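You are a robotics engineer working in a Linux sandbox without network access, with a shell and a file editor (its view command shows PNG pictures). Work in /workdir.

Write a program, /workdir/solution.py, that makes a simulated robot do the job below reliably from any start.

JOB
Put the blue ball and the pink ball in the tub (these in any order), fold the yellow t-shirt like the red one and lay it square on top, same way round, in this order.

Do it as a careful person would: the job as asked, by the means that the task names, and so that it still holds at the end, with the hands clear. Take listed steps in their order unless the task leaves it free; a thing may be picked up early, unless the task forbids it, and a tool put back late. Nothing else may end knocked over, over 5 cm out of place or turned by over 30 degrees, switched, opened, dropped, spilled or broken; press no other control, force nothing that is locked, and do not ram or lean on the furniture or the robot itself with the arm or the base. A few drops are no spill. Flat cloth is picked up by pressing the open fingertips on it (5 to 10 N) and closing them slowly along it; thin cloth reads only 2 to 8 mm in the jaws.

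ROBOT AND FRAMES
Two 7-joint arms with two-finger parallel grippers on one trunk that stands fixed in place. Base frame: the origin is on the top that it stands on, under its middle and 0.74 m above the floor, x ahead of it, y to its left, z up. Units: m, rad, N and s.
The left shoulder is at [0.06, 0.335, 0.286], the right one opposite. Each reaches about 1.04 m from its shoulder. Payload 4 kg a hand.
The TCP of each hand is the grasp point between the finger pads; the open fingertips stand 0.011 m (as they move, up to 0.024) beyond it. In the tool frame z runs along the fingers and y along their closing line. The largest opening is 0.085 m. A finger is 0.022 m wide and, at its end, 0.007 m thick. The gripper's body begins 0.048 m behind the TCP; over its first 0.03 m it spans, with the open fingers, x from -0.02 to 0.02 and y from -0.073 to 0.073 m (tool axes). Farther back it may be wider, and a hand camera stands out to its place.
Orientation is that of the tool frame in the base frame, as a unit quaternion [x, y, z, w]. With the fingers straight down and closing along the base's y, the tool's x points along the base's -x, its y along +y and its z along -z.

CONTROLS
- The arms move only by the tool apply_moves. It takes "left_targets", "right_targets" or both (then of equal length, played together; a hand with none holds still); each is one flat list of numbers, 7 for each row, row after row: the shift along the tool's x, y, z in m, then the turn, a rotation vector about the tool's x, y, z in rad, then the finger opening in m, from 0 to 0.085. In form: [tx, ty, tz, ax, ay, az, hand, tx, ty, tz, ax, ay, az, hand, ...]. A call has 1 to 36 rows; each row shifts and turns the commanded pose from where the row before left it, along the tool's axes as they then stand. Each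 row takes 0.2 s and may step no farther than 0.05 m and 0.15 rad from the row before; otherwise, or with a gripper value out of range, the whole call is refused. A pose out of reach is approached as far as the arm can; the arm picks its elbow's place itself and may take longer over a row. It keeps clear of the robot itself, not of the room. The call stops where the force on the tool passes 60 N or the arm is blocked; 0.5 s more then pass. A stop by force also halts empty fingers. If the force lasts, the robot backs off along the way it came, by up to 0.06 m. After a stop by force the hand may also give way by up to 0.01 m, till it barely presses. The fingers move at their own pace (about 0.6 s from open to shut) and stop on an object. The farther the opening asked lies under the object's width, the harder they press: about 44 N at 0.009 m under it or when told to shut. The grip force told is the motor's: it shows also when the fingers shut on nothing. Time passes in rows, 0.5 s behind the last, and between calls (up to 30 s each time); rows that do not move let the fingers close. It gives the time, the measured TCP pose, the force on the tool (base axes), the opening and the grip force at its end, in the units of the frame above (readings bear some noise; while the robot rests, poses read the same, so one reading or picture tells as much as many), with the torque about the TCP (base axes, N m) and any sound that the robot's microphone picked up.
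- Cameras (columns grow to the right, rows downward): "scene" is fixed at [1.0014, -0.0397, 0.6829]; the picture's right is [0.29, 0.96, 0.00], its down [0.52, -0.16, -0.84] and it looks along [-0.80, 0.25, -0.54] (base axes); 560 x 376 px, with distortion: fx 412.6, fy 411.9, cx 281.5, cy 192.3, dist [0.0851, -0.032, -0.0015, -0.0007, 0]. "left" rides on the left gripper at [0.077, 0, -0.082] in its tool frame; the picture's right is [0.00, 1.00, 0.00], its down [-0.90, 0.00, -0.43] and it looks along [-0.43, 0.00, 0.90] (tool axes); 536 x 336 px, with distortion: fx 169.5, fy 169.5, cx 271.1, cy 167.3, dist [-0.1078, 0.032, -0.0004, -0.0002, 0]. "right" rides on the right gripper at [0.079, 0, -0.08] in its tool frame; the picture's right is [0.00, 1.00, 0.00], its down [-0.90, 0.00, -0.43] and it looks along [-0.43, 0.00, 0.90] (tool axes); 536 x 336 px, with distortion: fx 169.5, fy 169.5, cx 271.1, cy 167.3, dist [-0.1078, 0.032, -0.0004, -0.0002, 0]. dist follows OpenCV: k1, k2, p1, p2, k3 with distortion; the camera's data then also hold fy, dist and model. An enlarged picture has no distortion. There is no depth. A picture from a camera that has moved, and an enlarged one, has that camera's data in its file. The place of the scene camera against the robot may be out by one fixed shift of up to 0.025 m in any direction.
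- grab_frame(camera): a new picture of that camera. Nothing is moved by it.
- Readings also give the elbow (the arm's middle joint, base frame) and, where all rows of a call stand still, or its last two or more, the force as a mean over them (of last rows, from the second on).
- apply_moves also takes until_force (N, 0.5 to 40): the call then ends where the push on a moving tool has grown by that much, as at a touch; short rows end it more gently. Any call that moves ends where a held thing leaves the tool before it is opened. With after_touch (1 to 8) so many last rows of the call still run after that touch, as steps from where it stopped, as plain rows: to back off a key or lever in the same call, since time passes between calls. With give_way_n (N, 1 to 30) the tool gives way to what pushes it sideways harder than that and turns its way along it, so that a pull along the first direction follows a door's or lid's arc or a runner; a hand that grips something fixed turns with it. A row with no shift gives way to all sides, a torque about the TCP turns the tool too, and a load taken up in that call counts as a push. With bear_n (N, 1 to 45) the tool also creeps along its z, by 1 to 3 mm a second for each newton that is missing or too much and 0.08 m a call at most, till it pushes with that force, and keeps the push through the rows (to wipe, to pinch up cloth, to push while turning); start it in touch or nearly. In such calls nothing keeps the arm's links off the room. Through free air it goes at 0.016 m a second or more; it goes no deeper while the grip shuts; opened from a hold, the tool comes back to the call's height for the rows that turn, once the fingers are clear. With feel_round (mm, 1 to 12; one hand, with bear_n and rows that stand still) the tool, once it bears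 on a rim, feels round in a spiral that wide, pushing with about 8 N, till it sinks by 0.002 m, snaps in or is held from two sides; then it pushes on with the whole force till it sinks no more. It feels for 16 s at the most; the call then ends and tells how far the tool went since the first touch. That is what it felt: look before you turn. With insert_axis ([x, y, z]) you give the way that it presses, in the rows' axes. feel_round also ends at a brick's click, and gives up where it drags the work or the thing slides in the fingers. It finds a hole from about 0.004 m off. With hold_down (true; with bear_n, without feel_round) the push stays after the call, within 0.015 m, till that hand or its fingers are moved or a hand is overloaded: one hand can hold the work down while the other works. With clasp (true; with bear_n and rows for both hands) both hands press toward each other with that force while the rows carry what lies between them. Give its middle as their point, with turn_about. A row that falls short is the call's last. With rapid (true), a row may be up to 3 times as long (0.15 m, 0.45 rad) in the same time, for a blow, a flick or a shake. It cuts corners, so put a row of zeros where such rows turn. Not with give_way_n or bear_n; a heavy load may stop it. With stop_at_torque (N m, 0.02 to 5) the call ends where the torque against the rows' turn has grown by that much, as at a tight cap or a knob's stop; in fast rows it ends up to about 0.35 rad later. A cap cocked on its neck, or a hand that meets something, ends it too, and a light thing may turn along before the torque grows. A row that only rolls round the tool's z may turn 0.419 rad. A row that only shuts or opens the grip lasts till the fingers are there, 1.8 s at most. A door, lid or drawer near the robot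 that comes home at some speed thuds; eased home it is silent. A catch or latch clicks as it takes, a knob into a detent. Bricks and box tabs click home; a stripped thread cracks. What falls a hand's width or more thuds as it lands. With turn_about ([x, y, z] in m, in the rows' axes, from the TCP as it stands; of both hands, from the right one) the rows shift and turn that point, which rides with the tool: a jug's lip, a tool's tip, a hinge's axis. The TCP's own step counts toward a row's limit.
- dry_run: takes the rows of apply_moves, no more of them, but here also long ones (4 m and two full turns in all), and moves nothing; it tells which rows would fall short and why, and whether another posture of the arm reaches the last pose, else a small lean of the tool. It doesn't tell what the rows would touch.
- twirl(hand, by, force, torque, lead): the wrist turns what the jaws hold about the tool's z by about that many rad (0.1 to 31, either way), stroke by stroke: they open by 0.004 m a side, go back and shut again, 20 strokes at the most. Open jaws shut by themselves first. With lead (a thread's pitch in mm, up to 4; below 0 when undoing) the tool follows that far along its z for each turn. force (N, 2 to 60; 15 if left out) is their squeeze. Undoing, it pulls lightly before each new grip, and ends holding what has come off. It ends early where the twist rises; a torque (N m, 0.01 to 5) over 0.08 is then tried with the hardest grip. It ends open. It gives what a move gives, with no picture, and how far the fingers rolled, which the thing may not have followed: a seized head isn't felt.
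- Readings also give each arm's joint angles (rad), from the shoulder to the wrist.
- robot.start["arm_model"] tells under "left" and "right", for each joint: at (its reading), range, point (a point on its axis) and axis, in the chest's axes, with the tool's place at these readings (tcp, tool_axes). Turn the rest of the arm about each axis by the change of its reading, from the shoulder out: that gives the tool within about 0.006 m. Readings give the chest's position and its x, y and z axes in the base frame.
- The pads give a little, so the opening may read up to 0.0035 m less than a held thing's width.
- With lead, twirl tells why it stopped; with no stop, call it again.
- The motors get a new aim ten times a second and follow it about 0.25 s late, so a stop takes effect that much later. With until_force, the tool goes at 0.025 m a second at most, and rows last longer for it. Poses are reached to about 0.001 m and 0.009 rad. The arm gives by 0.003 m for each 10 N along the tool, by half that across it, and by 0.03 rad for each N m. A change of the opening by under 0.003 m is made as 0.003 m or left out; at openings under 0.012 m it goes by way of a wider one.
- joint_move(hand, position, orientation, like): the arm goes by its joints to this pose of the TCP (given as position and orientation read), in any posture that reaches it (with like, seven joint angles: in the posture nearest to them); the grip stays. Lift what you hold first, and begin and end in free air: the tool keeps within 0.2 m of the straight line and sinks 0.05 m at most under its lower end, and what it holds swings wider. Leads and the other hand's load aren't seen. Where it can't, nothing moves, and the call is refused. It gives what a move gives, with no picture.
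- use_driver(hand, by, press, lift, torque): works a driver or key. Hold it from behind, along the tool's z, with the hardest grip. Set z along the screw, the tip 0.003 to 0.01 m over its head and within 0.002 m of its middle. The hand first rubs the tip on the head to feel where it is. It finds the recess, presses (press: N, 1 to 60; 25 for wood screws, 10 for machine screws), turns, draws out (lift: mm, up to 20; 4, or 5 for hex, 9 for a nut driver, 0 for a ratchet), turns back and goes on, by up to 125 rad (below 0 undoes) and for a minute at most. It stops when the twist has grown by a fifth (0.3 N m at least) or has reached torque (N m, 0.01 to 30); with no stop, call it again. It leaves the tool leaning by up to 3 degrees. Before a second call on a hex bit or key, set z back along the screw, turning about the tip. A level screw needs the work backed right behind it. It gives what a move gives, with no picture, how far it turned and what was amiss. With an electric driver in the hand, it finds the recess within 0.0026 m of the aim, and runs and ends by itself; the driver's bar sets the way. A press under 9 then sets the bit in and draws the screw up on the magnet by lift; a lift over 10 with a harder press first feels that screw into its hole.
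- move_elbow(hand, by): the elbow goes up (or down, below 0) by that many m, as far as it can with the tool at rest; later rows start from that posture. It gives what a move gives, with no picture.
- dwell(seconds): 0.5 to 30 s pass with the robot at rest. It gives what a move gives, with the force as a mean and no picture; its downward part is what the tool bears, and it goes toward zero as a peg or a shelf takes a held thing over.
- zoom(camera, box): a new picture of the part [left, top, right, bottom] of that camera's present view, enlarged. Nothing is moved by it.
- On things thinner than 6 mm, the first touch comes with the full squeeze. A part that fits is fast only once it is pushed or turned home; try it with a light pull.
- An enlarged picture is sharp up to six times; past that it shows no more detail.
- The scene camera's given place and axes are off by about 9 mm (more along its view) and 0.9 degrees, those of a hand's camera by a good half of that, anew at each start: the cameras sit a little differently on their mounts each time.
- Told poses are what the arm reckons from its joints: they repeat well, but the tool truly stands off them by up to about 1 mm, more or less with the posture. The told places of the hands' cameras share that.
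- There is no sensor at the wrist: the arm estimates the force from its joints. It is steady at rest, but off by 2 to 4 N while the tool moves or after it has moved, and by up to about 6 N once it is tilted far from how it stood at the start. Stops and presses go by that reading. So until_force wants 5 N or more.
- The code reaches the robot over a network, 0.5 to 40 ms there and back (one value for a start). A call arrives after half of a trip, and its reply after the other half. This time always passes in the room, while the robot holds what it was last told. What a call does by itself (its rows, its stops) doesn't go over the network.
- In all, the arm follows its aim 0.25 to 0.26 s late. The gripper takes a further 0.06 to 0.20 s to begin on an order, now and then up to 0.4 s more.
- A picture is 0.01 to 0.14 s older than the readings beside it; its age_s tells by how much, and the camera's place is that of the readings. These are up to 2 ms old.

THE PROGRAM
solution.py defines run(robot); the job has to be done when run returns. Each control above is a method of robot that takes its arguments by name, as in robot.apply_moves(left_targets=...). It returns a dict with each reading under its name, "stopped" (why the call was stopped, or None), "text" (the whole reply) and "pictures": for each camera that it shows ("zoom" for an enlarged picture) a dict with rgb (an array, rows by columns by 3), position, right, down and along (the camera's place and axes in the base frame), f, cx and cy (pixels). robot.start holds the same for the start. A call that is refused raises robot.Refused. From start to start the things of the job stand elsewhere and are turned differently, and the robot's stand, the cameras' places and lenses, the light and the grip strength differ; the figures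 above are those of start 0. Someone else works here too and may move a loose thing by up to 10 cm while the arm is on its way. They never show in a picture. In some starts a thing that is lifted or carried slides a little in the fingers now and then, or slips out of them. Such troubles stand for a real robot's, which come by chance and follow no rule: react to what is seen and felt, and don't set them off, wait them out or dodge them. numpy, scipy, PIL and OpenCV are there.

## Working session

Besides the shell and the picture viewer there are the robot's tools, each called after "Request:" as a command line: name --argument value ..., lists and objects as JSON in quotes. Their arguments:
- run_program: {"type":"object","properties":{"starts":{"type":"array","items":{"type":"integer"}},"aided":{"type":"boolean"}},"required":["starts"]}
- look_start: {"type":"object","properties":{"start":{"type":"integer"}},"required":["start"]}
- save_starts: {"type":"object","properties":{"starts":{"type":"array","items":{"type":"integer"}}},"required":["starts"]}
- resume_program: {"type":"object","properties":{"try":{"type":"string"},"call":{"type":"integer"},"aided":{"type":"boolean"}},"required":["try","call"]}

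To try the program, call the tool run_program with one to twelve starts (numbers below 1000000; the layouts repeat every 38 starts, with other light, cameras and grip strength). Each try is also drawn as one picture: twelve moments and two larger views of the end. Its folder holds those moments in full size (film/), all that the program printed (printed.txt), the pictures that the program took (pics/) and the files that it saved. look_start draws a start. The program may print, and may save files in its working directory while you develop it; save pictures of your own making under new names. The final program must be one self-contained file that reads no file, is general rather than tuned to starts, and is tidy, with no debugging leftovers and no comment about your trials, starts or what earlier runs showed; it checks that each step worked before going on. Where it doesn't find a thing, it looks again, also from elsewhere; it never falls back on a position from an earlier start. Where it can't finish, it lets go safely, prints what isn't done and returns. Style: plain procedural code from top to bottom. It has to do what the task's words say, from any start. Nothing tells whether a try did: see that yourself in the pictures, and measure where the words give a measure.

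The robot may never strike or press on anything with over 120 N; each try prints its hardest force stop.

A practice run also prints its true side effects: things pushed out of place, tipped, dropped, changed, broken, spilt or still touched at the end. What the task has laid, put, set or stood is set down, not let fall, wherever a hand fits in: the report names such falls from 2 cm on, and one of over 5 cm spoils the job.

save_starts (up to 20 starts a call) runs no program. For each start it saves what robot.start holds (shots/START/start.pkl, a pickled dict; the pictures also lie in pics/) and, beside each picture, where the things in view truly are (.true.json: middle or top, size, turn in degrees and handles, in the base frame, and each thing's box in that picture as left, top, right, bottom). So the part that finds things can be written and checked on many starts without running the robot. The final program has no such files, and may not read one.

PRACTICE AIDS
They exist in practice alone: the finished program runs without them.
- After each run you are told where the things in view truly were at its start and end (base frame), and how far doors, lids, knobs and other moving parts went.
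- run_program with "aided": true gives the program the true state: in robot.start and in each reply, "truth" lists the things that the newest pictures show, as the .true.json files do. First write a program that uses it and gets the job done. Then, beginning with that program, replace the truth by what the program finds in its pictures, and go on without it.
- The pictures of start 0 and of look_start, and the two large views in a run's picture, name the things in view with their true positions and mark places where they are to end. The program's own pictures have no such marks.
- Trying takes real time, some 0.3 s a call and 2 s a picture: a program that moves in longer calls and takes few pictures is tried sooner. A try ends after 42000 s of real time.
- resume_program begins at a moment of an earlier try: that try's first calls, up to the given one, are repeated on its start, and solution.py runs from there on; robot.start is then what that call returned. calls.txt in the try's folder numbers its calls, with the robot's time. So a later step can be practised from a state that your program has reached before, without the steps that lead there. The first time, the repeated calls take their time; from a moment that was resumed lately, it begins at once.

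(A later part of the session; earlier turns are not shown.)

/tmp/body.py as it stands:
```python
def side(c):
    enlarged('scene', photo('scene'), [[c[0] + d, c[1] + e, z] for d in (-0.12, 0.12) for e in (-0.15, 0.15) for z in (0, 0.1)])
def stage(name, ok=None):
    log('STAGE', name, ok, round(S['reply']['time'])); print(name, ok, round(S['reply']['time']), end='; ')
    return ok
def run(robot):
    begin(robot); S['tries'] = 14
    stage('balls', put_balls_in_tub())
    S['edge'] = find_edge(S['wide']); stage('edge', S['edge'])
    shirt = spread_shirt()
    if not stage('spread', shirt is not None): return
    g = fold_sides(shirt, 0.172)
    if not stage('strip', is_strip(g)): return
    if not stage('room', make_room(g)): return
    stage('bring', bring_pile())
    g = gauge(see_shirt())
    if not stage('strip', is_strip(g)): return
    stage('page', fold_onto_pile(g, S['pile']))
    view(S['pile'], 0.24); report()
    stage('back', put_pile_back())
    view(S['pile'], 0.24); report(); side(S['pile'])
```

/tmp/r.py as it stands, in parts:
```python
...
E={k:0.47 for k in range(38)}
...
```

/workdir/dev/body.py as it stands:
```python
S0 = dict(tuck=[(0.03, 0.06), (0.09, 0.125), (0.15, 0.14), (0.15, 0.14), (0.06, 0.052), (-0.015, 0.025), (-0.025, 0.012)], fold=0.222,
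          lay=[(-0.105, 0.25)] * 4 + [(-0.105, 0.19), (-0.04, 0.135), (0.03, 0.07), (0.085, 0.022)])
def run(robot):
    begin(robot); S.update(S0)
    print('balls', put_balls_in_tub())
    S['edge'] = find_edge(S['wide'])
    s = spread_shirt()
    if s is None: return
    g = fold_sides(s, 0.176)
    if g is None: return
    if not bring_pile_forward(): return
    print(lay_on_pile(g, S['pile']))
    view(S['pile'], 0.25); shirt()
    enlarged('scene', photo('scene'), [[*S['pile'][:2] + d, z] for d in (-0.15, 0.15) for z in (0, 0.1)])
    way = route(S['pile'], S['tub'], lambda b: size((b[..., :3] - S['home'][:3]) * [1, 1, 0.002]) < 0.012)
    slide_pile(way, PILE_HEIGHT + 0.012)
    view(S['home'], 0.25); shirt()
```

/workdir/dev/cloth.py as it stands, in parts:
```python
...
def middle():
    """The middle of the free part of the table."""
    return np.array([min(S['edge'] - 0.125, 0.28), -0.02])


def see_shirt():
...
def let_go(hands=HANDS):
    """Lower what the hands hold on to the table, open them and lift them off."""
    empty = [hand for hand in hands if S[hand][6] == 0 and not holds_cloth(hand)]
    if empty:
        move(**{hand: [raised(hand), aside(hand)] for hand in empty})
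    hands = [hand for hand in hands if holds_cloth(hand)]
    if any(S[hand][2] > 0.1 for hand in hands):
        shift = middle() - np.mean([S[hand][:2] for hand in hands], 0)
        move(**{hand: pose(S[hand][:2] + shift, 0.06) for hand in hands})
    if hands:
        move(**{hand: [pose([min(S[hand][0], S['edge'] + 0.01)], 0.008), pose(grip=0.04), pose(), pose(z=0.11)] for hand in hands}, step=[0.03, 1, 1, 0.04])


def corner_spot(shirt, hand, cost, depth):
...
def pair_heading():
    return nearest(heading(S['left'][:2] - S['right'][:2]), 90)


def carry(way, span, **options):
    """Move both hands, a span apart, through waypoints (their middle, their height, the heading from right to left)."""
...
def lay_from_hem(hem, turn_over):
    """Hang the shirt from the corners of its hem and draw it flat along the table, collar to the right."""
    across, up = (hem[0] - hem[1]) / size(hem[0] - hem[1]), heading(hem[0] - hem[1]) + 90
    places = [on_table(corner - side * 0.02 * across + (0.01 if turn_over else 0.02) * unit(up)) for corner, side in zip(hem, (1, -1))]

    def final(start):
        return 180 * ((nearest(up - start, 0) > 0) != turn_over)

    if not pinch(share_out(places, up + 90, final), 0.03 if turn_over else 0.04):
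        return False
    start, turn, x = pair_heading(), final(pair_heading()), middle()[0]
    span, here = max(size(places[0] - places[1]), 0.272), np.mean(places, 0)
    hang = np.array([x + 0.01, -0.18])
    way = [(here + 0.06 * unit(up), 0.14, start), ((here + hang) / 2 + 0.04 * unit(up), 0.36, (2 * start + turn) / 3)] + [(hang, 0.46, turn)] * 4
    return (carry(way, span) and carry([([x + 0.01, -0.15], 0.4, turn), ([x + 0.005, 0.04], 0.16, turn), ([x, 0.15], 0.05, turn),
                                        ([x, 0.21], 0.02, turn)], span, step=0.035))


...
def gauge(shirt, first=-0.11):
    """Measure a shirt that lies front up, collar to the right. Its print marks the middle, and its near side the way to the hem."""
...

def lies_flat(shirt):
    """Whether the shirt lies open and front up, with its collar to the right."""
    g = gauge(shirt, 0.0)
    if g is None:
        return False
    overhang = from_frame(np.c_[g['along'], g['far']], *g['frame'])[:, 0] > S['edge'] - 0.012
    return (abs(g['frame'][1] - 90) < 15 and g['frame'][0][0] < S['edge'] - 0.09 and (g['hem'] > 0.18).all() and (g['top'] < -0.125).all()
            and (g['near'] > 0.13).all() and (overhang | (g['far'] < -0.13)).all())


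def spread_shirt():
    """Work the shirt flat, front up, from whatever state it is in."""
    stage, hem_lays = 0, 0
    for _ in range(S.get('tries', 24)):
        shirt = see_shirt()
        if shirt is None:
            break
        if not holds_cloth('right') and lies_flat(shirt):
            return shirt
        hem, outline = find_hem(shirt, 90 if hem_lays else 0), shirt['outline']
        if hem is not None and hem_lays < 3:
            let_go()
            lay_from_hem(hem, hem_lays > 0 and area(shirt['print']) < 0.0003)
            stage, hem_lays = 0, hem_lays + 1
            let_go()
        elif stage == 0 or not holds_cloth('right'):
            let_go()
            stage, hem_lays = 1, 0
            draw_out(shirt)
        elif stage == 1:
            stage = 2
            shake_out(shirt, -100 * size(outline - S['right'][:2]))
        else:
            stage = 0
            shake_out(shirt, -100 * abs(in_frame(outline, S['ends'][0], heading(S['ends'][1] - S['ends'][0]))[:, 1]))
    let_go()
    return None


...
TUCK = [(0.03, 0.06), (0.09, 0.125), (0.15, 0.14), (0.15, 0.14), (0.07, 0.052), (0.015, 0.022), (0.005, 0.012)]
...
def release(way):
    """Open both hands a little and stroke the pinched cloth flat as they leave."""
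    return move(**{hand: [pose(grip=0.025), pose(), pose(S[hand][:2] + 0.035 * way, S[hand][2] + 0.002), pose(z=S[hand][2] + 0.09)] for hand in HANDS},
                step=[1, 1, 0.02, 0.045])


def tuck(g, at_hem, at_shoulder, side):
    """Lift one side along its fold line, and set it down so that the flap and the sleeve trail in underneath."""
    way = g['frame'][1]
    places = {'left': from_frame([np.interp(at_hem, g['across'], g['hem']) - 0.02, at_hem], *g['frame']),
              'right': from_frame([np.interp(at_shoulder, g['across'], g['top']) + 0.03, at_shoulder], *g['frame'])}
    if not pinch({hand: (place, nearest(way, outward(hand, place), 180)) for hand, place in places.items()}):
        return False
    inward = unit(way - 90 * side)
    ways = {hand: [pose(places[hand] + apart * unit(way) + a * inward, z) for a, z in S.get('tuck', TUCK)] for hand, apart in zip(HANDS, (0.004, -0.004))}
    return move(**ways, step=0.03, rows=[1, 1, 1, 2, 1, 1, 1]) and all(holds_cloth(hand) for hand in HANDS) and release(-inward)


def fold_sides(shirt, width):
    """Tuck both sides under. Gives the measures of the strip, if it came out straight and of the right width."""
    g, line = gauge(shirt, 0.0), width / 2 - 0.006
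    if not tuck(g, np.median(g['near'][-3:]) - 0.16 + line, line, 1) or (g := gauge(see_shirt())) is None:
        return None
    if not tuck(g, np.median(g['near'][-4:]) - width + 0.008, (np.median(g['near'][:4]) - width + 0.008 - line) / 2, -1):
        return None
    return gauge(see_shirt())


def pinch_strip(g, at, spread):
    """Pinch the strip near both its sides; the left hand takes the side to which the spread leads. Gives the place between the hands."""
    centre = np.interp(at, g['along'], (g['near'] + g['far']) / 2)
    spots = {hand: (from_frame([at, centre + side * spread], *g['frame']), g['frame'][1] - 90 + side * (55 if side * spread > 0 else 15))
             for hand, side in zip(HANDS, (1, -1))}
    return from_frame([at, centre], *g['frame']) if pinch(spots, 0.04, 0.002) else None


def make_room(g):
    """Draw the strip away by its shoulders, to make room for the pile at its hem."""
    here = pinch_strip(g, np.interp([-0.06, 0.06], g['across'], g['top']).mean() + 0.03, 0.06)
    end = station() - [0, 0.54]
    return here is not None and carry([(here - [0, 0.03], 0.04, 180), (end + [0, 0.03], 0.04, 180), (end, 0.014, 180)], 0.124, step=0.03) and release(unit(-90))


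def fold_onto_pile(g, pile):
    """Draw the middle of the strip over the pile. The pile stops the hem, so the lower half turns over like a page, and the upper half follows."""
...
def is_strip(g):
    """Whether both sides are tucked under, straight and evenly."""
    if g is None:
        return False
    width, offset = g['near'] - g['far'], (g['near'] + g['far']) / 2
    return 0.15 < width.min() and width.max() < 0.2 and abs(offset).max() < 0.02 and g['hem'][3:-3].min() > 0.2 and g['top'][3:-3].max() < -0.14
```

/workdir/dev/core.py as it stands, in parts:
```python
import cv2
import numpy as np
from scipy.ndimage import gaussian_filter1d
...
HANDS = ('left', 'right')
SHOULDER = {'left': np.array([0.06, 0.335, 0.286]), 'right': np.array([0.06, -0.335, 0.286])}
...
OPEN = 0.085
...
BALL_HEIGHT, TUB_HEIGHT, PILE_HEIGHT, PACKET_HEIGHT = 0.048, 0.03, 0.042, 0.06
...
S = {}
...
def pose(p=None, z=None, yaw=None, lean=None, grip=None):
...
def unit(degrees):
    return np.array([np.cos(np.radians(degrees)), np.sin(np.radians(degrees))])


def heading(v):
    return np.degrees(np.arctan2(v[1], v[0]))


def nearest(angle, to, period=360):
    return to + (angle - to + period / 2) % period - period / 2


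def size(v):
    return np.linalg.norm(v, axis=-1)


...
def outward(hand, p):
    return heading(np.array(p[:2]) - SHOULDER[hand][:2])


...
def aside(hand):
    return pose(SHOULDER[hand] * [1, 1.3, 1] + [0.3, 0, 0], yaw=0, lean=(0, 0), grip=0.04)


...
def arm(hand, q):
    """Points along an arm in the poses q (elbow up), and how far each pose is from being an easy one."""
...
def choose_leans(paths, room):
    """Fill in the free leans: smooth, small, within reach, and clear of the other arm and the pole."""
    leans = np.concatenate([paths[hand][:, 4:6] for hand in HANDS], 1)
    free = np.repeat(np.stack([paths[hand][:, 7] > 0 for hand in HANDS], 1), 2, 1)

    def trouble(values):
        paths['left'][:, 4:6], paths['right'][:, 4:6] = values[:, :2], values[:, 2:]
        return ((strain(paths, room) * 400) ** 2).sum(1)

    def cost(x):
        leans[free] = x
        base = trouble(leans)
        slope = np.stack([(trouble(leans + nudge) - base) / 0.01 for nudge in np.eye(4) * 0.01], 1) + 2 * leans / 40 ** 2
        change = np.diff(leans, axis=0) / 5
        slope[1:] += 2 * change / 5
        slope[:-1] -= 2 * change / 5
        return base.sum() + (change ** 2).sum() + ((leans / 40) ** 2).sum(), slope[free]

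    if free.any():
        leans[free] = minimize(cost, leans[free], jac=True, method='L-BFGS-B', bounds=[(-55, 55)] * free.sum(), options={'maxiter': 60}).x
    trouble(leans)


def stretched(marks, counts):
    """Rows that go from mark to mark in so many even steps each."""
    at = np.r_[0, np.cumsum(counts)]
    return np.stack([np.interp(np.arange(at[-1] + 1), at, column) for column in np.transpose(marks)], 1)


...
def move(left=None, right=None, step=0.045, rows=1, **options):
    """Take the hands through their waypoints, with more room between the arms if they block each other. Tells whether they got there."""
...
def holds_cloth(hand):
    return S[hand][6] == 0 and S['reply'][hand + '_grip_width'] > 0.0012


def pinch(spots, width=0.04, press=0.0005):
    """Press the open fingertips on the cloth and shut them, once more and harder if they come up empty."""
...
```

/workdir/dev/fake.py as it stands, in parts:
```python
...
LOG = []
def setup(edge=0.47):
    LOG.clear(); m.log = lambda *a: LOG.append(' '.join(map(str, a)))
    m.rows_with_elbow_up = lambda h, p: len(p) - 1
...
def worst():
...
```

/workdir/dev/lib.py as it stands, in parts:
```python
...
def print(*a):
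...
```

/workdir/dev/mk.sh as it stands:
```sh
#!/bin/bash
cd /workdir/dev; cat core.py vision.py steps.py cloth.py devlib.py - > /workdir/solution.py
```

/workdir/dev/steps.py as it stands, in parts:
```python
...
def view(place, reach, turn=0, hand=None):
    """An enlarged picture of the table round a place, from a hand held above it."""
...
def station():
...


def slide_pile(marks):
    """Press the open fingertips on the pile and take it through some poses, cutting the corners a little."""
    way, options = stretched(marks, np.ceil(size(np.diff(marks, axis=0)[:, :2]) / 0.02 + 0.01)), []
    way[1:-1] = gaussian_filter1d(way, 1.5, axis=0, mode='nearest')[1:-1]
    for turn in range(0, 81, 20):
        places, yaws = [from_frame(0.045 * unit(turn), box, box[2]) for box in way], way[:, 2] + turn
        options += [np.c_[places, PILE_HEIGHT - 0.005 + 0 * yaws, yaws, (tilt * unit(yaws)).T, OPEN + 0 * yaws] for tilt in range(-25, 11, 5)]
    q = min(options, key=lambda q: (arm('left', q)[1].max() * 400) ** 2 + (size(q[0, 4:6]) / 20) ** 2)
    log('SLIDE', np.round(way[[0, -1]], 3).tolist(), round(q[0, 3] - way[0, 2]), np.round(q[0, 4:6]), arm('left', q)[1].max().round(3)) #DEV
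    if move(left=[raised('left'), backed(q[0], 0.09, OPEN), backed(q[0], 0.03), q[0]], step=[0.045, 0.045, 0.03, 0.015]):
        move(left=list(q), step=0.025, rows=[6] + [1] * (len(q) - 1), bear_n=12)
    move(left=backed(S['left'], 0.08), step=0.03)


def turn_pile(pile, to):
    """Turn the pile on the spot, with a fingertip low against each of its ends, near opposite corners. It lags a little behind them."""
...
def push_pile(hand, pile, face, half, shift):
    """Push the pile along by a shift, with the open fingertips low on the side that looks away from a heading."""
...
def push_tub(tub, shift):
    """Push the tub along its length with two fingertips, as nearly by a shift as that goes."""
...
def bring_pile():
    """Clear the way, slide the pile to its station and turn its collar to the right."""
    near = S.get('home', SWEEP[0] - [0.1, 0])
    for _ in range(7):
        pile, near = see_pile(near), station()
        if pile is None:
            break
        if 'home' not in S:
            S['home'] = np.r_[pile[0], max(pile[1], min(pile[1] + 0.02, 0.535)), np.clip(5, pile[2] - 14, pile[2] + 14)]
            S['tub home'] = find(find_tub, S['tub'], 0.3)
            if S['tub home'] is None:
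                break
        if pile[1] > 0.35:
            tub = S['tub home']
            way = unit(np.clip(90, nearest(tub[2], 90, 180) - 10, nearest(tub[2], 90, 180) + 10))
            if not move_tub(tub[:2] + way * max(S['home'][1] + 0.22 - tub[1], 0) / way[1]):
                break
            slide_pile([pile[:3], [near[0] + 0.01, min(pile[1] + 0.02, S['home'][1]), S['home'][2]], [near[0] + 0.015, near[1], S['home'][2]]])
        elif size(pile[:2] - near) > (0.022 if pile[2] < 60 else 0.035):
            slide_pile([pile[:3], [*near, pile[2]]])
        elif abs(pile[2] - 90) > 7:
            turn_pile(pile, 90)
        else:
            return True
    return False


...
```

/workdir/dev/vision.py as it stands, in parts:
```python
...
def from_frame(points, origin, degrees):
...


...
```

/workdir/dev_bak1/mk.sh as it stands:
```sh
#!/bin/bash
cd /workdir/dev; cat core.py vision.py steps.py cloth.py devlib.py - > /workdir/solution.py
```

```bash
cd /workdir/dev; python - <<'E'
s=open('cloth.py').read()
s=s.replace("""    if hands:
        move(**{hand: [pose([min(S[hand][0], S['edge'] + 0.01)], 0.008), pose(grip=0.04), pose(), pose(z=0.11)] for hand in hands}, step=[0.03, 1, 1, 0.04])
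""","""    if hands:
        back = max(np.mean([S[hand][0] for hand in hands]) - S['edge'] + 0.05, 0)
        move(**{hand: [pose([S[hand][0] - back], 0.008), pose(grip=0.04), pose(), pose(z=0.11)] for hand in hands}, step=[0.03, 1, 1, 0.04])
""")
s=s.replace("""    start, turn, x = pair_heading(), final(pair_heading()), middle()[0]
""","""    start, turn, x = pair_heading(), final(pair_heading()), np.clip(S['edge'] - 0.11, 0.25, 0.28)
""")
s=s.replace("hang = np.array([x + 0.01, -0.18])","hang = np.array([x + 0.01, -0.2])")
s=s.replace("""carry([([x + 0.01, -0.15], 0.4, turn), ([x + 0.005, 0.04], 0.16, turn), ([x, 0.15], 0.05, turn),
                                        ([x, 0.21], 0.02, turn)]""","""carry([([x + 0.01, -0.17], 0.4, turn), ([x + 0.005, 0.02], 0.16, turn), ([x, 0.13], 0.05, turn),
                                        ([x, 0.19], 0.02, turn)]""")
a=s.index('def lies_flat'); b=s.index('def spread_shirt')
s=s[:a]+'''def lies_flat(shirt):
    """Whether the shirt lies open and front up, with its collar to the right. Its far side may hang over the table's edge."""
    g = gauge(shirt, 0.0)
    if g is None:
        return False
    on_top = g['frame'][0][0] - g['across'] < S['edge'] - 0.025
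    overhang = from_frame(np.c_[g['along'], g['far']], *g['frame'])[:, 0] > S['edge'] - 0.012
    return (abs(g['frame'][1] - 90) < 15 and g['frame'][0][0] < S['edge'] - 0.045 and (g['hem'][on_top] > 0.18).all() and (g['top'][on_top] < -0.125).all()
            and (g['near'] > 0.13).all() and (overhang | (g['far'] < -0.13)).all())


'''+s[b:]
a=s.index('def tuck'); b=s.index('def pinch_strip')
s=s[:a]+'''def tuck(g, at_hem, at_shoulder, side):
    """Lift one side along its fold line, and set it down so that the flap and the sleeve trail in underneath. The near side also draws the shirt off the table's edge."""
    way = g['frame'][1]
    places = {'left': from_frame([np.interp(at_hem, g['across'], g['hem']) - 0.02, at_hem], *g['frame']),
              'right': from_frame([np.interp(at_shoulder, g['across'], g['top']) + 0.03, at_shoulder], *g['frame'])}
    if not pinch({hand: (place, nearest(way, outward(hand, place), 180)) for hand, place in places.items()}):
        return False
    inward, draw = unit(way - 90 * side), max(g['frame'][0][0] + 0.105 - S['edge'], 0) * (side > 0)
    steps = np.array(S.get('tuck', TUCK)) - np.outer([0, 0, 0, 0, 0, 0.4, 1], [draw, 0])
    ways = {hand: [pose(places[hand] + apart * unit(way) + a * inward, z) for a, z in steps] for hand, apart in zip(HANDS, (0.004, -0.004))}
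    return move(**ways, step=0.03, rows=[1, 1, 1, 2, 1, 1, 1]) and all(holds_cloth(hand) for hand in HANDS) and release(-inward)


def fold_sides(shirt, width):
    """Tuck both sides under, and give the measures of the strip."""
    g, line = gauge(shirt, 0.0), width / 2 - 0.006
    if not tuck(g, np.median(g['near'][-3:]) - 0.16 + line, line, 1) or (g := gauge(see_shirt())) is None:
        return None
    if not tuck(g, np.median(g['near'][-4:]) - width + 0.01, (np.median(g['near'][:4]) - width + 0.008 - line) / 2, -1):
        return None
    return gauge(see_shirt())


'''+s[b:]
s=s.replace("end = station() - [0, 0.54]","end = np.minimum(station() - [0, 0.54], S['edge'] - 0.088)")
s=s.replace("return 0.15 < width.min() and","return 0.14 < width.min() and")
open('cloth.py','w').write(s)
s=open('steps.py').read()
s=s.replace("""    for turn in range(0, 81, 20):
        places, yaws = [from_frame(0.045 * unit(turn), box, box[2]) for box in way], way[:, 2] + turn
        options += [np.c_[places, PILE_HEIGHT - 0.005 + 0 * yaws, yaws, (tilt * unit(yaws)).T, OPEN + 0 * yaws] for tilt in range(-25, 11, 5)]
    q = min(options, key=lambda q: (arm('left', q)[1].max() * 400) ** 2 + (size(q[0, 4:6]) / 20) ** 2)
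""","""    for ahead, turn, tilt in product((0.045, 0.0), range(-80, 81, 20), range(-30, 11, 5)):
        places, yaws = [from_frame(ahead * unit(turn), box, box[2]) for box in way], way[:, 2] + turn
        options.append(np.c_[places, PILE_HEIGHT - 0.005 + 0 * yaws, yaws, (tilt * unit(yaws)).T, OPEN + 0 * yaws])
    q = min(options, key=lambda q: (max(arm('left', q)[1].max(), q[:, 0].max() + 0.035 - S['edge']) * 400) ** 2 + (size(q[0, 4:6]) / 20) ** 2)
""")
s=s.replace("slide_pile([pile[:3], [near[0] + 0.01, min(pile[1] + 0.02, S['home'][1]), S['home'][2]], [near[0] + 0.015, near[1], S['home'][2]]])",
"""lane = min(near[0] + 0.015, S['edge'] - 0.055)
            slide_pile([pile[:3], [lane, min(pile[1] + 0.02, S['home'][1]), S['home'][2]], [lane, near[1], S['home'][2]]])""")
open('steps.py','w').write(s)
s=open('core.py').read()
s=s.replace("import cv2\n","from itertools import product\n\nimport cv2\n")
open('core.py','w').write(s)
E
./mk.sh < /tmp/body.py; cat > /tmp/p2.py <<'E'
import sys,time; sys.path.insert(0,'/workdir/dev')
from fake import *
def G(x,y,h):
    return {'frame':(np.array([x,y]),h),'across':np.linspace(-.09,.09,13),'top':np.full(13,-.19),'hem':np.full(13,.22),'along':np.linspace(-.11,.2,12),'near':np.full(12,.085),'far':np.full(12,-.085)}
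def W(tag):
    w=max(worst()); return f'{tag}{w}' if w[0]>0.003 else ''
for edge in (0.47,0.415,0.37,0.32):
  for ang in (0,15,-15):
    setup(edge); out=[]; x=np.clip(edge-0.11,.25,.28); c=np.array([edge-0.06,0.0]); hem=np.array([c+0.15*unit(90+ang),c-0.15*unit(90+ang)])
    lay_from_hem(hem,False); out.append(W('lay')); let_go(); out.append(W('go'))
    move(left=aside('left'), right=aside('right')); worst()
    tuck(G(x,0.0,90+ang/3),.08,.08,1); out.append(W('near')); x=min(x-0.015,edge-0.11)
    move(left=aside('left'), right=aside('right')); worst()
    tuck(G(x,0.0,90+ang/3),-.08,-.08,-1); out.append(W('far'))
    move(left=aside('left'), right=aside('right')); worst()
    make_room(G(x,0.0,90+ang/3)); out.append(W('room')); st=station()
    move(left=aside('left'), right=aside('right')); worst()
    fold_onto_pile(G(min(st[0],edge-0.088),st[1]-0.38,90),np.r_[st,90+ang/3]); out.append(W('page'))
    print(edge,ang,*out,flush=True)
E
python /tmp/p2.py; python - <<'E'
s=open('/tmp/r.py').read()
a=s.index("    home=np.r_")
s=s[:a]+'''    home=np.r_[pile[0], max(pile[1], min(pile[1] + 0.02, 0.535)), np.clip(5, pile[2] - 14, pile[2] + 14)]
    way = unit(np.clip(90, nearest(tub[2], 90, 180) - 10, nearest(tub[2], 90, 180) + 10)); ta=tub[:2] + way * max(home[1] + 0.22 - tub[1], 0) / way[1]
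    if ta[1]-tub[1]>0.015: push_tub(tub,ta-tub[:2]); view(ta,.3); out.append(W('tub'))
    lane = min(st[0] + 0.015, S['edge'] - 0.055)
    slide_pile([pile[:3],[lane,min(pile[1]+0.02,home[1]),home[2]],[lane,st[1],home[2]]]); out.append([l for l in LOG if l.startswith('SLIDE')][0].split(']] ')[1]); out.append(W('slide')); view(st,.3)
    turn_pile(np.r_[st,home[2]],90); out.append(W('turn')); view(st,.3)
    turn_pile(np.r_[st,90],17); out.append(W('back')); view(st,.3)
    via=np.array([st[0],min(home[1],0.63)]); push_pile('right',np.r_[st,home[2]],home[2]+90,0.095,via-st); view(via,.3); out.append(W('side'))
    push_pile('left',np.r_[via,home[2]],home[2]+180,0.11,home[:2]-via); out.append(W('end'))
    print(k,E[k],np.round(home,2),np.round(ta,2),*out,flush=True)
'''
open('/tmp/r.py','w').write(s)
E
timeout 500 python /tmp/r.py 0 2 10 5 7 21 37 26 35 24 9 23
```

```text
0.47 0      
0.47 15      
0.47 -15      
0.415 0      
0.415 15      
0.415 -15      
0.37 0 lay(0.224, 0) go(0.225, 0)    
0.37 15      
0.37 -15      
0.32 0      page(0.021, 10)
0.32 15      page(0.021, 10)
0.32 -15      page(0.021, 10)
0 0.415 [0.13 0.54 5.  ] [0.36 0.76]  40 [-3. -4.] 0.0  turn(0.02, 18) back(0.023, 17)  
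2 0.32 [0.04 0.54 5.  ] [0.24 0.76]  60 [-10. -17.] 0.0  turn(0.035, 0) back(0.035, 17) side(0.013, 17) 
10 0.32 [ 0.02  0.56 20.  ] [0.23 0.78]  0 [-12.  -8.] 0.0  turn(0.035, 0) back(0.035, 17)  
5 0.37 [0.11 0.55 5.  ] [0.24 0.77]  60 [0. 0.] 0.0  turn(0.02, 18) back(0.023, 17)  
7 0.37 [ 0.08  0.58 -8.  ] [0.29 0.8 ]  60 [0. 0.] 0.0  turn(0.022, 18) back(0.023, 17) side(0.031, 17) 
21 0.37 [0.07 0.55 5.  ] [0.31 0.77]  60 [0. 0.] 0.0  turn(0.02, 18) back(0.023, 17)  
37 0.415 [0.04 0.53 5.  ] [0.24 0.75]  60 [-5. -9.] 0.0  turn(0.02, 18) back(0.023, 17)  
26 0.415 [ 0.05  0.58 -8.  ] [0.32 0.8 ]  40 [0. 0.] 0.0  turn(0.022, 18) back(0.023, 17) side(0.058, 17) 
35 0.47 [  0.09   0.54 -17.  ] [0.36 0.76]  80 [-3. -4.] 0.0  turn(0.023, 18) back(0.023, 17) side(0.048, 17) 
24 0.415 [0.1  0.69 5.  ] [0.34 0.91]  -60 [ 0. -0.] 0.0  turn(0.02, 18) back(0.023, 17) side(0.06, 17) 
9 0.47 [ 0.13  0.59 15.  ] [0.4  0.81]  -40 [ 0. -0.] 0.0  turn(0.017, 18) back(0.023, 17) side(0.015, 17) 
23 0.415 [0.1  0.54 5.  ] [0.36 0.76]  40 [-4. -3.] 0.0  turn(0.02, 18) back(0.023, 17)  
```

```bash
cd /workdir/dev; python - <<'E'
s=open('core.py').read()
old=s[s.index("    if free.any():\n        leans[free] = minimize"):s.index("def stretched")]
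s=s.replace(old,'''    inward = np.concatenate([-unit(heading((paths[hand][:, :2] - SHOULDER[hand][:2]).T)).T for hand in HANDS], 1)
    results = []
    for guess in (leans.copy(), 25 * inward, 0 * inward) if free.any() else ():
        results.append(minimize(cost, guess[free], jac=True, method='L-BFGS-B', bounds=[(-55, 55)] * free.sum(), options={'maxiter': 60}))
        leans[free] = min(results, key=lambda result: result.fun).x
        if trouble(leans).max() < 15:
            break


''')
open('core.py','w').write(s)
E
./mk.sh < /tmp/body.py; time python /tmp/p2.py
```

```text
0.47 0      
0.47 15      
0.47 -15      
0.415 0      
0.415 15      
0.415 -15      
0.37 0      
0.37 15      
0.37 -15      
0.32 0      page(0.021, 10)
0.32 15      page(0.021, 10)
0.32 -15      page(0.021, 10)
real	1m30.797s
user	2m43.999s
sys	0m1.516s
```

Request:
run_program --starts '[29,24,5,2]' --aided true

```text
start 29: the program ran to its end; ended at 464 s after 236 calls; force stops 0; side effects: none; picture: runs/042_start29/film.png
truly, at the start (base frame, m): blue ball middle [0.292, 0.27, 0.024], turned -17.0 degrees; tub top [0.403, 0.54, 0.004], turned 92.0 degrees; pink ball middle [0.275, 0.363, 0.024], turned 39.0 degrees; yellow t-shirt middle [0.223, -0.101, 0.029], its own corners (two of the hem, then the upper outer ends) [[0.293, -0.071, 0.002], [0.262, -0.064, 0.001], [0.171, -0.134, 0.001], [0.306, -0.033, 0.002]], the middle of its top edge [0.291, -0.12, 0.036], 22% lying open; tub middle [0.403, 0.54, 0.015], turned 92.0 degrees; folded red t-shirt middle [0.165, 0.556, 0.031], turned 73.0 degrees; folded green t-shirt middle [0.156, 0.554, 0.01], turned 70.0 degrees
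truly, at the end (base frame, m): blue ball middle [0.404, 0.579, 0.028], turned 18.0 degrees; tub top [0.403, 0.54, 0.004], turned 90.0 degrees; pink ball middle [0.412, 0.52, 0.029], turned 132.0 degrees; yellow t-shirt middle [0.202, 0.553, 0.055], its own corners (two of the hem, then the upper outer ends) [[0.123, 0.531, 0.047], [0.146, 0.604, 0.048], [0.167, 0.546, 0.051], [0.161, 0.589, 0.054]], the middle of its top edge [0.074, 0.57, 0.043], 30% lying open; folded red t-shirt middle [0.179, 0.548, 0.031], turned 86.0 degrees; folded green t-shirt middle [0.171, 0.551, 0.01], turned 83.0 degrees
balls True 49; edge 0.48000000000000004 49; spread True 149; strip True 185; room True 196; bring True 309; strip True 332; page True 347; back True 462;

start 24: the program ran to its end; ended at 518 s after 253 calls; force stops 0; side effects: ld pile was pushed out of place; ld pile was pushed out of place; picture: runs/042_start24/film.png
truly, at the start (base frame, m): blue ball middle [0.311, 0.491, 0.024], turned 176.0 degrees; tub top [0.336, 0.77, 0.004], turned 93.0 degrees; pink ball middle [0.324, 0.64, 0.024], turned -91.0 degrees; yellow t-shirt middle [0.21, 0.036, 0.029], its own corners (two of the hem, then the upper outer ends) [[0.283, 0.018, 0.002], [0.263, 0.042, 0.001], [0.148, 0.041, 0.001], [0.317, 0.041, 0.002]], the middle of its top edge [0.252, -0.02, 0.036], 23% lying open; folded red t-shirt middle [0.105, 0.691, 0.031], turned 87.0 degrees; folded green t-shirt middle [0.095, 0.691, 0.01], turned 84.0 degrees; tub middle [0.336, 0.77, 0.015], turned 93.0 degrees
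truly, at the end (base frame, m): blue ball middle [0.338, 0.797, 0.028], turned -94.0 degrees; tub top [0.339, 0.765, 0.004], turned 93.0 degrees; pink ball middle [0.336, 0.745, 0.029], turned -71.0 degrees; yellow t-shirt middle [0.07, 0.627, 0.055], its own corners (two of the hem, then the upper outer ends) [[0.129, 0.508, 0.047], [0.036, 0.558, 0.052], [0.006, 0.607, 0.051], [0.023, 0.61, 0.059]], the middle of its top edge [-0.003, 0.526, 0.039], 30% lying open; folded red t-shirt middle [0.085, 0.613, 0.031], turned 152.0 degrees; folded green t-shirt middle [0.096, 0.606, 0.01], turned 88.0 degrees
balls True 49; edge 0.416 49; spread True 154; strip True 190; room True 202; bring True 400; strip True 404; page True 418; back False 515;

start 5: the program ran to its end; ended at 460 s after 241 calls; force stops 0; side effects: none; picture: runs/042_start5/film.png
truly, at the start (base frame, m): blue ball middle [0.294, 0.568, 0.024], turned 117.0 degrees; tub top [0.24, 0.755, 0.004], turned 72.0 degrees; pink ball middle [0.313, 0.384, 0.024], turned 33.0 degrees; yellow t-shirt middle [0.151, -0.091, 0.029], its own corners (two of the hem, then the upper outer ends) [[0.22, -0.059, 0.002], [0.189, -0.053, 0.001], [0.1, -0.125, 0.001], [0.232, -0.02, 0.002]], the middle of its top edge [0.219, -0.108, 0.036], 23% lying open; folded red t-shirt middle [0.106, 0.551, 0.031], turned 99.0 degrees; folded green t-shirt middle [0.094, 0.54, 0.01], turned 96.0 degrees
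truly, at the end (base frame, m): blue ball middle [0.249, 0.767, 0.029], turned -164.0 degrees; tub top [0.24, 0.756, 0.004], turned 73.0 degrees; pink ball middle [0.224, 0.721, 0.028], turned -130.0 degrees; yellow t-shirt middle [0.145, 0.542, 0.056], its own corners (two of the hem, then the upper outer ends) [[0.074, 0.494, 0.053], [0.059, 0.538, 0.052], [0.136, 0.571, 0.05], [0.1, 0.549, 0.051]], the middle of its top edge [0.026, 0.559, 0.043], 29% lying open; folded red t-shirt middle [0.122, 0.535, 0.031], turned 97.0 degrees; folded green t-shirt middle [0.11, 0.53, 0.01], turned 95.0 degrees
balls True 49; edge 0.37400000000000005 49; spread True 149; strip True 185; room True 196; bring True 313; strip True 316; page True 331; back False 458;

start 2: the program ran to its end; ended at 225 s after 90 calls; force stops 0; side effects: ld tee on the floor; picture: runs/042_start2/film.png
truly, at the start (base frame, m): blue ball middle [0.22, 0.53, 0.024], turned -43.0 degrees; tub top [0.24, 0.667, 0.004], turned 100.0 degrees; pink ball middle [0.259, 0.34, 0.024], turned 57.0 degrees; yellow t-shirt middle [0.182, -0.089, 0.029], its own corners (two of the hem, then the upper outer ends) [[0.255, -0.069, 0.002], [0.225, -0.057, 0.001], [0.125, -0.115, 0.001], [0.273, -0.033, 0.002]], the middle of its top edge [0.246, -0.117, 0.036], 23% lying open; tub middle [0.24, 0.667, 0.015], turned 100.0 degrees
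truly, at the end (base frame, m): blue ball middle [0.237, 0.697, 0.028], turned 15.0 degrees; tub top [0.24, 0.668, 0.004], turned 100.0 degrees; pink ball middle [0.251, 0.636, 0.028], turned -122.0 degrees; yellow t-shirt middle [0.326, -0.316, -0.714], its own corners (two of the hem, then the upper outer ends) [[0.288, -0.293, -0.729], [0.408, -0.31, -0.738], [0.268, -0.274, -0.739], [0.365, -0.252, -0.732]], the middle of its top edge [0.257, -0.27, -0.708], 17% lying open
balls True 54; edge 0.322 54; spread False 225;
```

```bash
cd /workdir; for k in 29 24 5; do echo == $k; awk '/STAGE spread/{p=1} p' runs/042_start$k/log.txt | grep -v -E '^     |^\[t=.*\] $|JOINT|ELBOW|^SHIRT' | cut -c1-170 | head -70; done; python dev/pack.py 042_start29,042_start24,042_start5 3
```

```text
== 29
STAGE spread True 149
GAUGE [ 0.286 -0.011] 92 print 0.0041 hem 215 216 217 218 219 217 216 | top 181 196 192 191 194 201 184 | near 163 162 163 162 160 162 | far 162 161 162 159 158 157 |
GAUGE [ 0.262 -0.012] 94 print 0.0039 hem 228 232 230 233 233 227 0 | top 182 195 193 189 189 196 176 | near 85 80 76 76 77 77 | far 200 195 161 159 158 156 |
GAUGE [ 0.273 -0.013] 95 print 0.0043 hem 239 238 236 234 229 233 0 | top 166 194 190 187 191 197 0 | near 78 76 75 77 76 74 | far 87 87 88 90 91 93 |
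STAGE strip True 185
STAGE room True 196
    ["left hand out of reach, approached as far as the arm can: row 16 (row 16: the arm would meet the robot's body; short by 0.02 m and 0.017 rad)"]
   SHORT
    ["left hand out of reach, approached as far as the arm can: row 1 (row 1: the arm would meet the robot's body; short by 0.019 m and 0.035 rad)"]
   SHORT
    ["left hand out of reach, approached as far as the arm can: row 2 (row 2: the arm would meet the robot's body; short by 0.016 m and 0.035 rad)"]
   SHORT
    ["left hand out of reach, approached as far as the arm can: row 1 (row 1: the arm would meet the robot's body; short by 0.016 m and 0.035 rad)"]
   SHORT
    ["left hand out of reach, approached as far as the arm can: row 2 (row 2: the arm would meet the robot's body; short by 0.044 m and 0.14 rad)"]
   SHORT
    ["left hand out of reach, approached as far as the arm can: row 2 (row 2: the arm would meet the robot's body; short by 0.043 m and 0.14 rad)"]
   SHORT
    ["left hand out of reach, approached as far as the arm can: row 2 (row 2: the arm would meet the robot's body; short by 0.043 m and 0.052 rad)"]
   SHORT
    ["left hand out of reach, approached as far as the arm can: row 2 (row 2: the arm would meet the robot's body; short by 0.043 m and 0.052 rad)"]
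   SHORT
PILE [0.176, 0.553, -15.524, 0.213, 0.182, 0.042]
TUB [0.408, 0.543, 90.0, 0.136, 0.074]
TUB [0.408, 0.777, 90.0, 0.136, 0.074]
SLIDE [[0.176, 0.553, -15.524], [0.305, 0.21, -1.524]] 20 [0. 0.] 0.0
   SHORT
PILE [0.299, 0.211, -2.603, 0.217, 0.181, 0.042]
RED [0.295, 0.213, 0.031] 87.0
PILE [0.293, 0.211, 90.0, 0.216, 0.176, 0.042]
RED [0.287, 0.212, 0.031] 179.0
STAGE bring True 309
GAUGE [ 0.283 -0.177] 90 print 0.0044 hem 235 237 233 233 235 237 0 | top 73 181 177 171 177 187 0 | near 73 75 77 77 75 73 | far 85 87 89 91 93 97 |
STAGE strip True 332
STAGE page True 347
RED [0.287, 0.212, 0.031] 179.0
REL box [[110, -89], [134, 83], [-99, 95], [-100, -85]] top 0.077
REL centre [21, 3, 55] corners [[-56, -27, 48], [-40, 47, 49], [-13, -7, 51], [-24, 35, 55]] neck [-107, 8, 43]
PILE [0.287, 0.219, 86.634, 0.253, 0.192, 0.06]
RED [0.287, 0.212, 0.031] 179.0
PILE [0.299, 0.219, 19.654, 0.25, 0.196, 0.06]
RED [0.289, 0.209, 0.031] 115.0
PILE [0.33, 0.555, -8.13, 0.251, 0.196, 0.06]
RED [0.316, 0.547, 0.031] 87.0
PILE [0.192, 0.557, -8.531, 0.244, 0.195, 0.06]
RED [0.182, 0.548, 0.031] 87.0
PILE [0.191, 0.557, -7.125, 0.244, 0.194, 0.06]
RED [0.18, 0.548, 0.031] 86.0
PILE [0.191, 0.557, -8.13, 0.244, 0.195, 0.06]
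RED [0.18, 0.548, 0.031] 86.0
PILE [0.19, 0.557, -8.531, 0.243, 0.196, 0.06]
RED [0.179, 0.548, 0.031] 86.0
TUB [0.408, 0.776, 90.0, 0.134, 0.074]
TUB [0.408, 0.541, 90.0, 0.136, 0.074]
STAGE back True 462
RED [0.179, 0.548, 0.031] 86.0
REL box [[132, 84], [-95, 102], [-102, -77], [108, -89]] top 0.077
REL centre [23, 7, 55] corners [[-55, -21, 47], [-37, 54, 48], [-12, -3, 51], [-21, 40, 54]] neck [-106, 15, 43]
== 24
STAGE spread True 154
GAUGE [0.29  0.009] 89 print 0.0042 hem 215 214 214 215 215 217 216 | top 181 198 188 189 195 195 186 | near 162 163 165 164 164 163 | far 140 139 141 142 144 143 |
GAUGE [0.287 0.003] 90 print 0.004 hem 237 237 235 233 235 233 233 | top 181 195 189 185 187 197 169 | near 85 83 83 85 83 85 | far 141 141 143 145 147 147 |
GAUGE [ 0.297 -0.001] 91 print 0.0044 hem 244 242 239 235 238 236 235 | top 164 200 188 187 190 192 0 | near 83 84 85 84 85 86 | far 85 86 87 86 87 90 |
STAGE strip True 190
STAGE room True 202
    ["left hand out of reach, approached as far as the arm can: row 16 (row 16: the arm would meet the robot's body; short by 0.018 m and 0.017 rad)"]
   SHORT
    ["left hand out of reach, approached as far as the arm can: row 1 (row 1: the arm would meet the robot's body; short by 0.017 m and 0.017 rad)"]
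   SHORT
    ["left hand out of reach, approached as far as the arm can: row 2 (row 2: the arm would meet the robot's body; short by 0.04 m and 0.087 rad)"]
   SHORT
    ["left hand out of reach, approached as far as the arm can: row 2 (row 2: the arm would meet the robot's body; short by 0.021 m and 0.035 rad)"]
   SHORT
    ["left hand out of reach, approached as far as the arm can: row 2 (row 2: the arm would meet the robot's body; short by 0.044 m and 0.14 rad)"]
   SHORT
    ["left hand out of reach, approached as far as the arm can: row 3 (row 3: the arm would meet the robot's body; short by 0.043 m and 0.14 rad)"]
   SHORT
    ["left hand out of reach, approached as far as the arm can: row 2 (row 2: the arm would meet the robot's body; short by 0.042 m and 0.035 rad)"]
   SHORT
    ["left hand out of reach, approached as far as the arm can: row 2 (row 2: the arm would meet the robot's body; short by 0.04 m and 0.035 rad)"]
   SHORT
[t=247.8 n=15 real 3s strain 0.000@0] stopped in row 15 (right hand): the arm was blocked (forearm on something outside); the commanded pose is now the measured one
    ['the right forearm leant on something, up to 20 N', 'stops so far: 1', 'stopped in row 15 (right hand): the arm was blocked (forearm on something outside); the comma
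   SHORT
    ['stops so far: 1']
    ['stops so far: 1']
    ['stops so far: 1']
    ['stops so far: 1']
PILE [0.099, 0.688, -1.79, 0.21, 0.176, 0.042]
RED [0.105, 0.691, 0.031] 87.0
    ['stops so far: 1']
    ['stops so far: 1']
TUB [0.331, 0.767, 93.094, 0.135, 0.075]
    ['stops so far: 1']
    ['stops so far: 1']
    ['stops so far: 1']
    ['stops so far: 1']
    ['stops so far: 1']
TUB [0.331, 0.907, 93.013, 0.135, 0.075]
SLIDE [[0.099, 0.688, -1.79], [0.305, 0.21, 5.0]] -60 [ 0. -0.] 0.0
    ['stops so far: 1']
    ['stops so far: 1']
   SHORT
    ['stops so far: 1']
    ['stops so far: 1']
    ['stops so far: 1']
PILE [0.302, 0.312, 4.764, 0.212, 0.177, 0.042]
RED [0.308, 0.315, 0.031] 94.0
SLIDE [[0.302, 0.312, 4.764], [0.29, 0.21, 4.764]] -60 [ 0. -0.] 0.0
    ['stops so far: 1']
    ['stops so far: 1']
    ['stops so far: 1']
    ['stops so far: 1']
PILE [0.291, 0.214, 3.366, 0.212, 0.177, 0.042]
RED [0.298, 0.217, 0.031] 92.0
    ['stops so far: 1']
   SHORT
    ['stops so far: 1']
    ['stops so far: 1']
PILE [0.258, 0.201, 78.311, 0.211, 0.178, 0.042]
RED [0.264, 0.204, 0.031] 168.0
    ['left hand out of reach, approached as far as the arm can: row 22 (row 22: joint 4 at its end (1 is at the shoulder); short by 0.01 m and 0.07 rad)', 'stops so far: 
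   SHORT
    ['stops so far: 1']
    ['right hand out of reach, approached as far as the arm can: row 19 (row 19: joint 5 at its end (1 is at the shoulder); short by 0.012 m and 0.052 rad)', 'stops so fa
   SHORT
    ['stops so far: 1']
PILE [0.256, 0.195, 86.424, 0.211, 0.177, 0.042]
RED [0.263, 0.198, 0.031] 175.0
== 5
STAGE spread True 149
GAUGE [ 0.271 -0.006] 90 print 0.0043 hem 232 226 222 220 216 216 222 | top 180 194 190 186 190 200 184 | near 165 163 161 165 165 163 | far 107 107 107 107 107 107 |
GAUGE [ 0.254 -0.011] 90 print 0.0039 hem 231 229 229 227 243 241 231 | top 181 193 197 187 187 195 177 | near 90 82 80 80 80 84 | far 122 124 124 124 122 122 |
GAUGE [ 0.262 -0.01 ] 89 print 0.0043 hem 211 237 238 236 237 237 234 | top 183 191 194 187 189 202 114 | near 86 85 84 84 85 87 | far 88 85 86 83 82 85 |
STAGE strip True 185
STAGE room True 196
    ["left hand out of reach, approached as far as the arm can: row 16 (row 16: the arm would meet the robot's body; short by 0.022 m and 0.017 rad)"]
   SHORT
    ["left hand out of reach, approached as far as the arm can: row 2 (row 2: the arm would meet the robot's body; short by 0.011 m and 0.017 rad)"]
   SHORT
    ["left hand out of reach, approached as far as the arm can: row 2 (row 2: the arm would meet the robot's body; short by 0.039 m and 0.087 rad)"]
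   SHORT
    ["left hand out of reach, approached as far as the arm can: row 2 (row 2: the arm would meet the robot's body; short by 0.039 m and 0.087 rad)"]
   SHORT
    ["left hand out of reach, approached as far as the arm can: row 2 (row 2: the arm would meet the robot's body; short by 0.04 m and 0.122 rad)"]
   SHORT
    ["left hand out of reach, approached as far as the arm can: row 2 (row 2: the arm would meet the robot's body; short by 0.04 m and 0.122 rad)"]
   SHORT
    ["left hand out of reach, approached as far as the arm can: row 2 (row 2: the arm would meet the robot's body; short by 0.037 m and 0.035 rad)"]
   SHORT
    ["left hand out of reach, approached as far as the arm can: row 2 (row 2: the arm would meet the robot's body; short by 0.04 m and 0.035 rad)"]
   SHORT
   SHORT
   SHORT
PILE [0.115, 0.544, 12.339, 0.201, 0.176, 0.042]
TUB [0.24, 0.762, 73.74, 0.133, 0.074]
SLIDE [[0.115, 0.544, 12.339], [0.305, 0.21, 5.0]] 60 [0. 0.] 0.0
   SHORT
PILE [0.297, 0.226, 2.386, 0.21, 0.175, 0.042]
RED [0.295, 0.222, 0.031] 92.0
PILE [0.302, 0.233, 90.0, 0.208, 0.174, 0.042]
RED [0.299, 0.229, 0.031] 180.0
STAGE bring True 313
GAUGE [ 0.293 -0.181] 89 print 0.0044 hem 241 238 242 241 243 246 0 | top 169 178 182 175 175 190 0 | near 83 84 83 84 83 84 | far 85 86 85 86 85 88 |
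STAGE strip True 316
STAGE page True 331
RED [0.299, 0.229, 0.031] 180.0
REL box [[126, -88], [128, 75], [-76, 110], [-93, -72]] top 0.082
REL centre [24, 2, 56] corners [[-51, -37, 54], [-62, 8, 52], [19, 32, 50], [-19, 14, 50]] neck [-90, 35, 43]
PILE [0.298, 0.244, 90.0, 0.226, 0.202, 0.06]
RED [0.299, 0.229, 0.031] 180.0
[t=356.4 n=18 real 3s strain 0.000@0] stopped in row 18 (right hand): the arm was blocked (upper arm on something outside); the commanded pose is now the measured one
    ['the right upper arm leant on something, up to 24 N', 'stops so far: 1', 'stopped in row 18 (right hand): the arm was blocked (upper arm on something outside); the c
   SHORT
PILE [0.31, 0.243, 24.775, 0.225, 0.204, 0.06]
RED [0.302, 0.232, 0.031] 114.0
    ['stops so far: 1']
    ['stops so far: 1']
    ['stops so far: 1']
    ['stops so far: 1']
    ['stops so far: 1']
PILE [0.315, 0.543, 0.0, 0.228, 0.2, 0.06]
RED [0.304, 0.539, 0.031] 94.0
    ['stops so far: 1']
    ['stops so far: 1']
    ['stops so far: 1']
    ['stops so far: 1']
    ['stops so far: 1']
PILE [0.137, 0.539, 0.0, 0.228, 0.2, 0.06]
RED [0.124, 0.535, 0.031] 96.0
    ['stops so far: 1']
    ['stops so far: 1']
    ['stops so far: 1']
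    ['stops so far: 1']
PILE [0.13, 0.544, 7.125, 0.226, 0.203, 0.06]
RED [0.122, 0.535, 0.031] 97.0
    ['stops so far: 1']
    ['stops so far: 1']
    ['stops so far: 1']
    ['stops so far: 1']
042_start24 [0.295, 0.212, 0.031] 175.0 REL box [[103, -72], [104, 87], [-95, 111], [-116, -53]] top 0.085 REL centre [5, 16, 55] corners [[-75, -87, 48], [-73, 15, 52], [-44, 63, 52], [-33, 50, 59]] neck [-116, 26, 40]
042_start24 [0.085, 0.613, 0.031] 152.0 REL box [[104, -68], [104, 92], [-92, 113], [-116, -49]] top 0.086 REL centre [5, 20, 55] corners [[-72, -88, 47], [-72, 17, 52], [-42, 67, 51], [-32, 53, 59]] neck [-118, 37, 39]
  seen extents along [-0.131  0.104] across [-0.099  0.112]
042_start29 [0.287, 0.212, 0.031] 179.0 REL box [[110, -89], [134, 83], [-99, 95], [-100, -85]] top 0.077 REL centre [21, 3, 55] corners [[-56, -27, 48], [-40, 47, 49], [-13, -7, 51], [-24, 35, 55]] neck [-107, 8, 43]
042_start29 [0.179, 0.548, 0.031] 86.0 REL box [[132, 84], [-95, 102], [-102, -77], [108, -89]] top 0.077 REL centre [23, 7, 55] corners [[-55, -21, 47], [-37, 54, 48], [-12, -3, 51], [-21, 40, 54]] neck [-106, 15, 43]
  seen extents along [-0.117  0.138] across [-0.09  0.11]
042_start5 [0.299, 0.229, 0.031] 180.0 REL box [[126, -88], [128, 75], [-76, 110], [-93, -72]] top 0.082 REL centre [24, 2, 56] corners [[-51, -37, 54], [-62, 8, 52], [19, 32, 50], [-19, 14, 50]] neck [-90, 35, 43]
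042_start5 [0.122, 0.535, 0.031] 97.0 REL box [[112, -89], [126, 79], [-79, 110], [-93, -71]] top 0.083 REL centre [24, 4, 56] corners [[-53, -35, 53], [-62, 11, 52], [18, 34, 50], [-20, 17, 51]] neck [-92, 36, 43]
  seen extents along [-0.106  0.122] across [-0.096  0.11 ]
```

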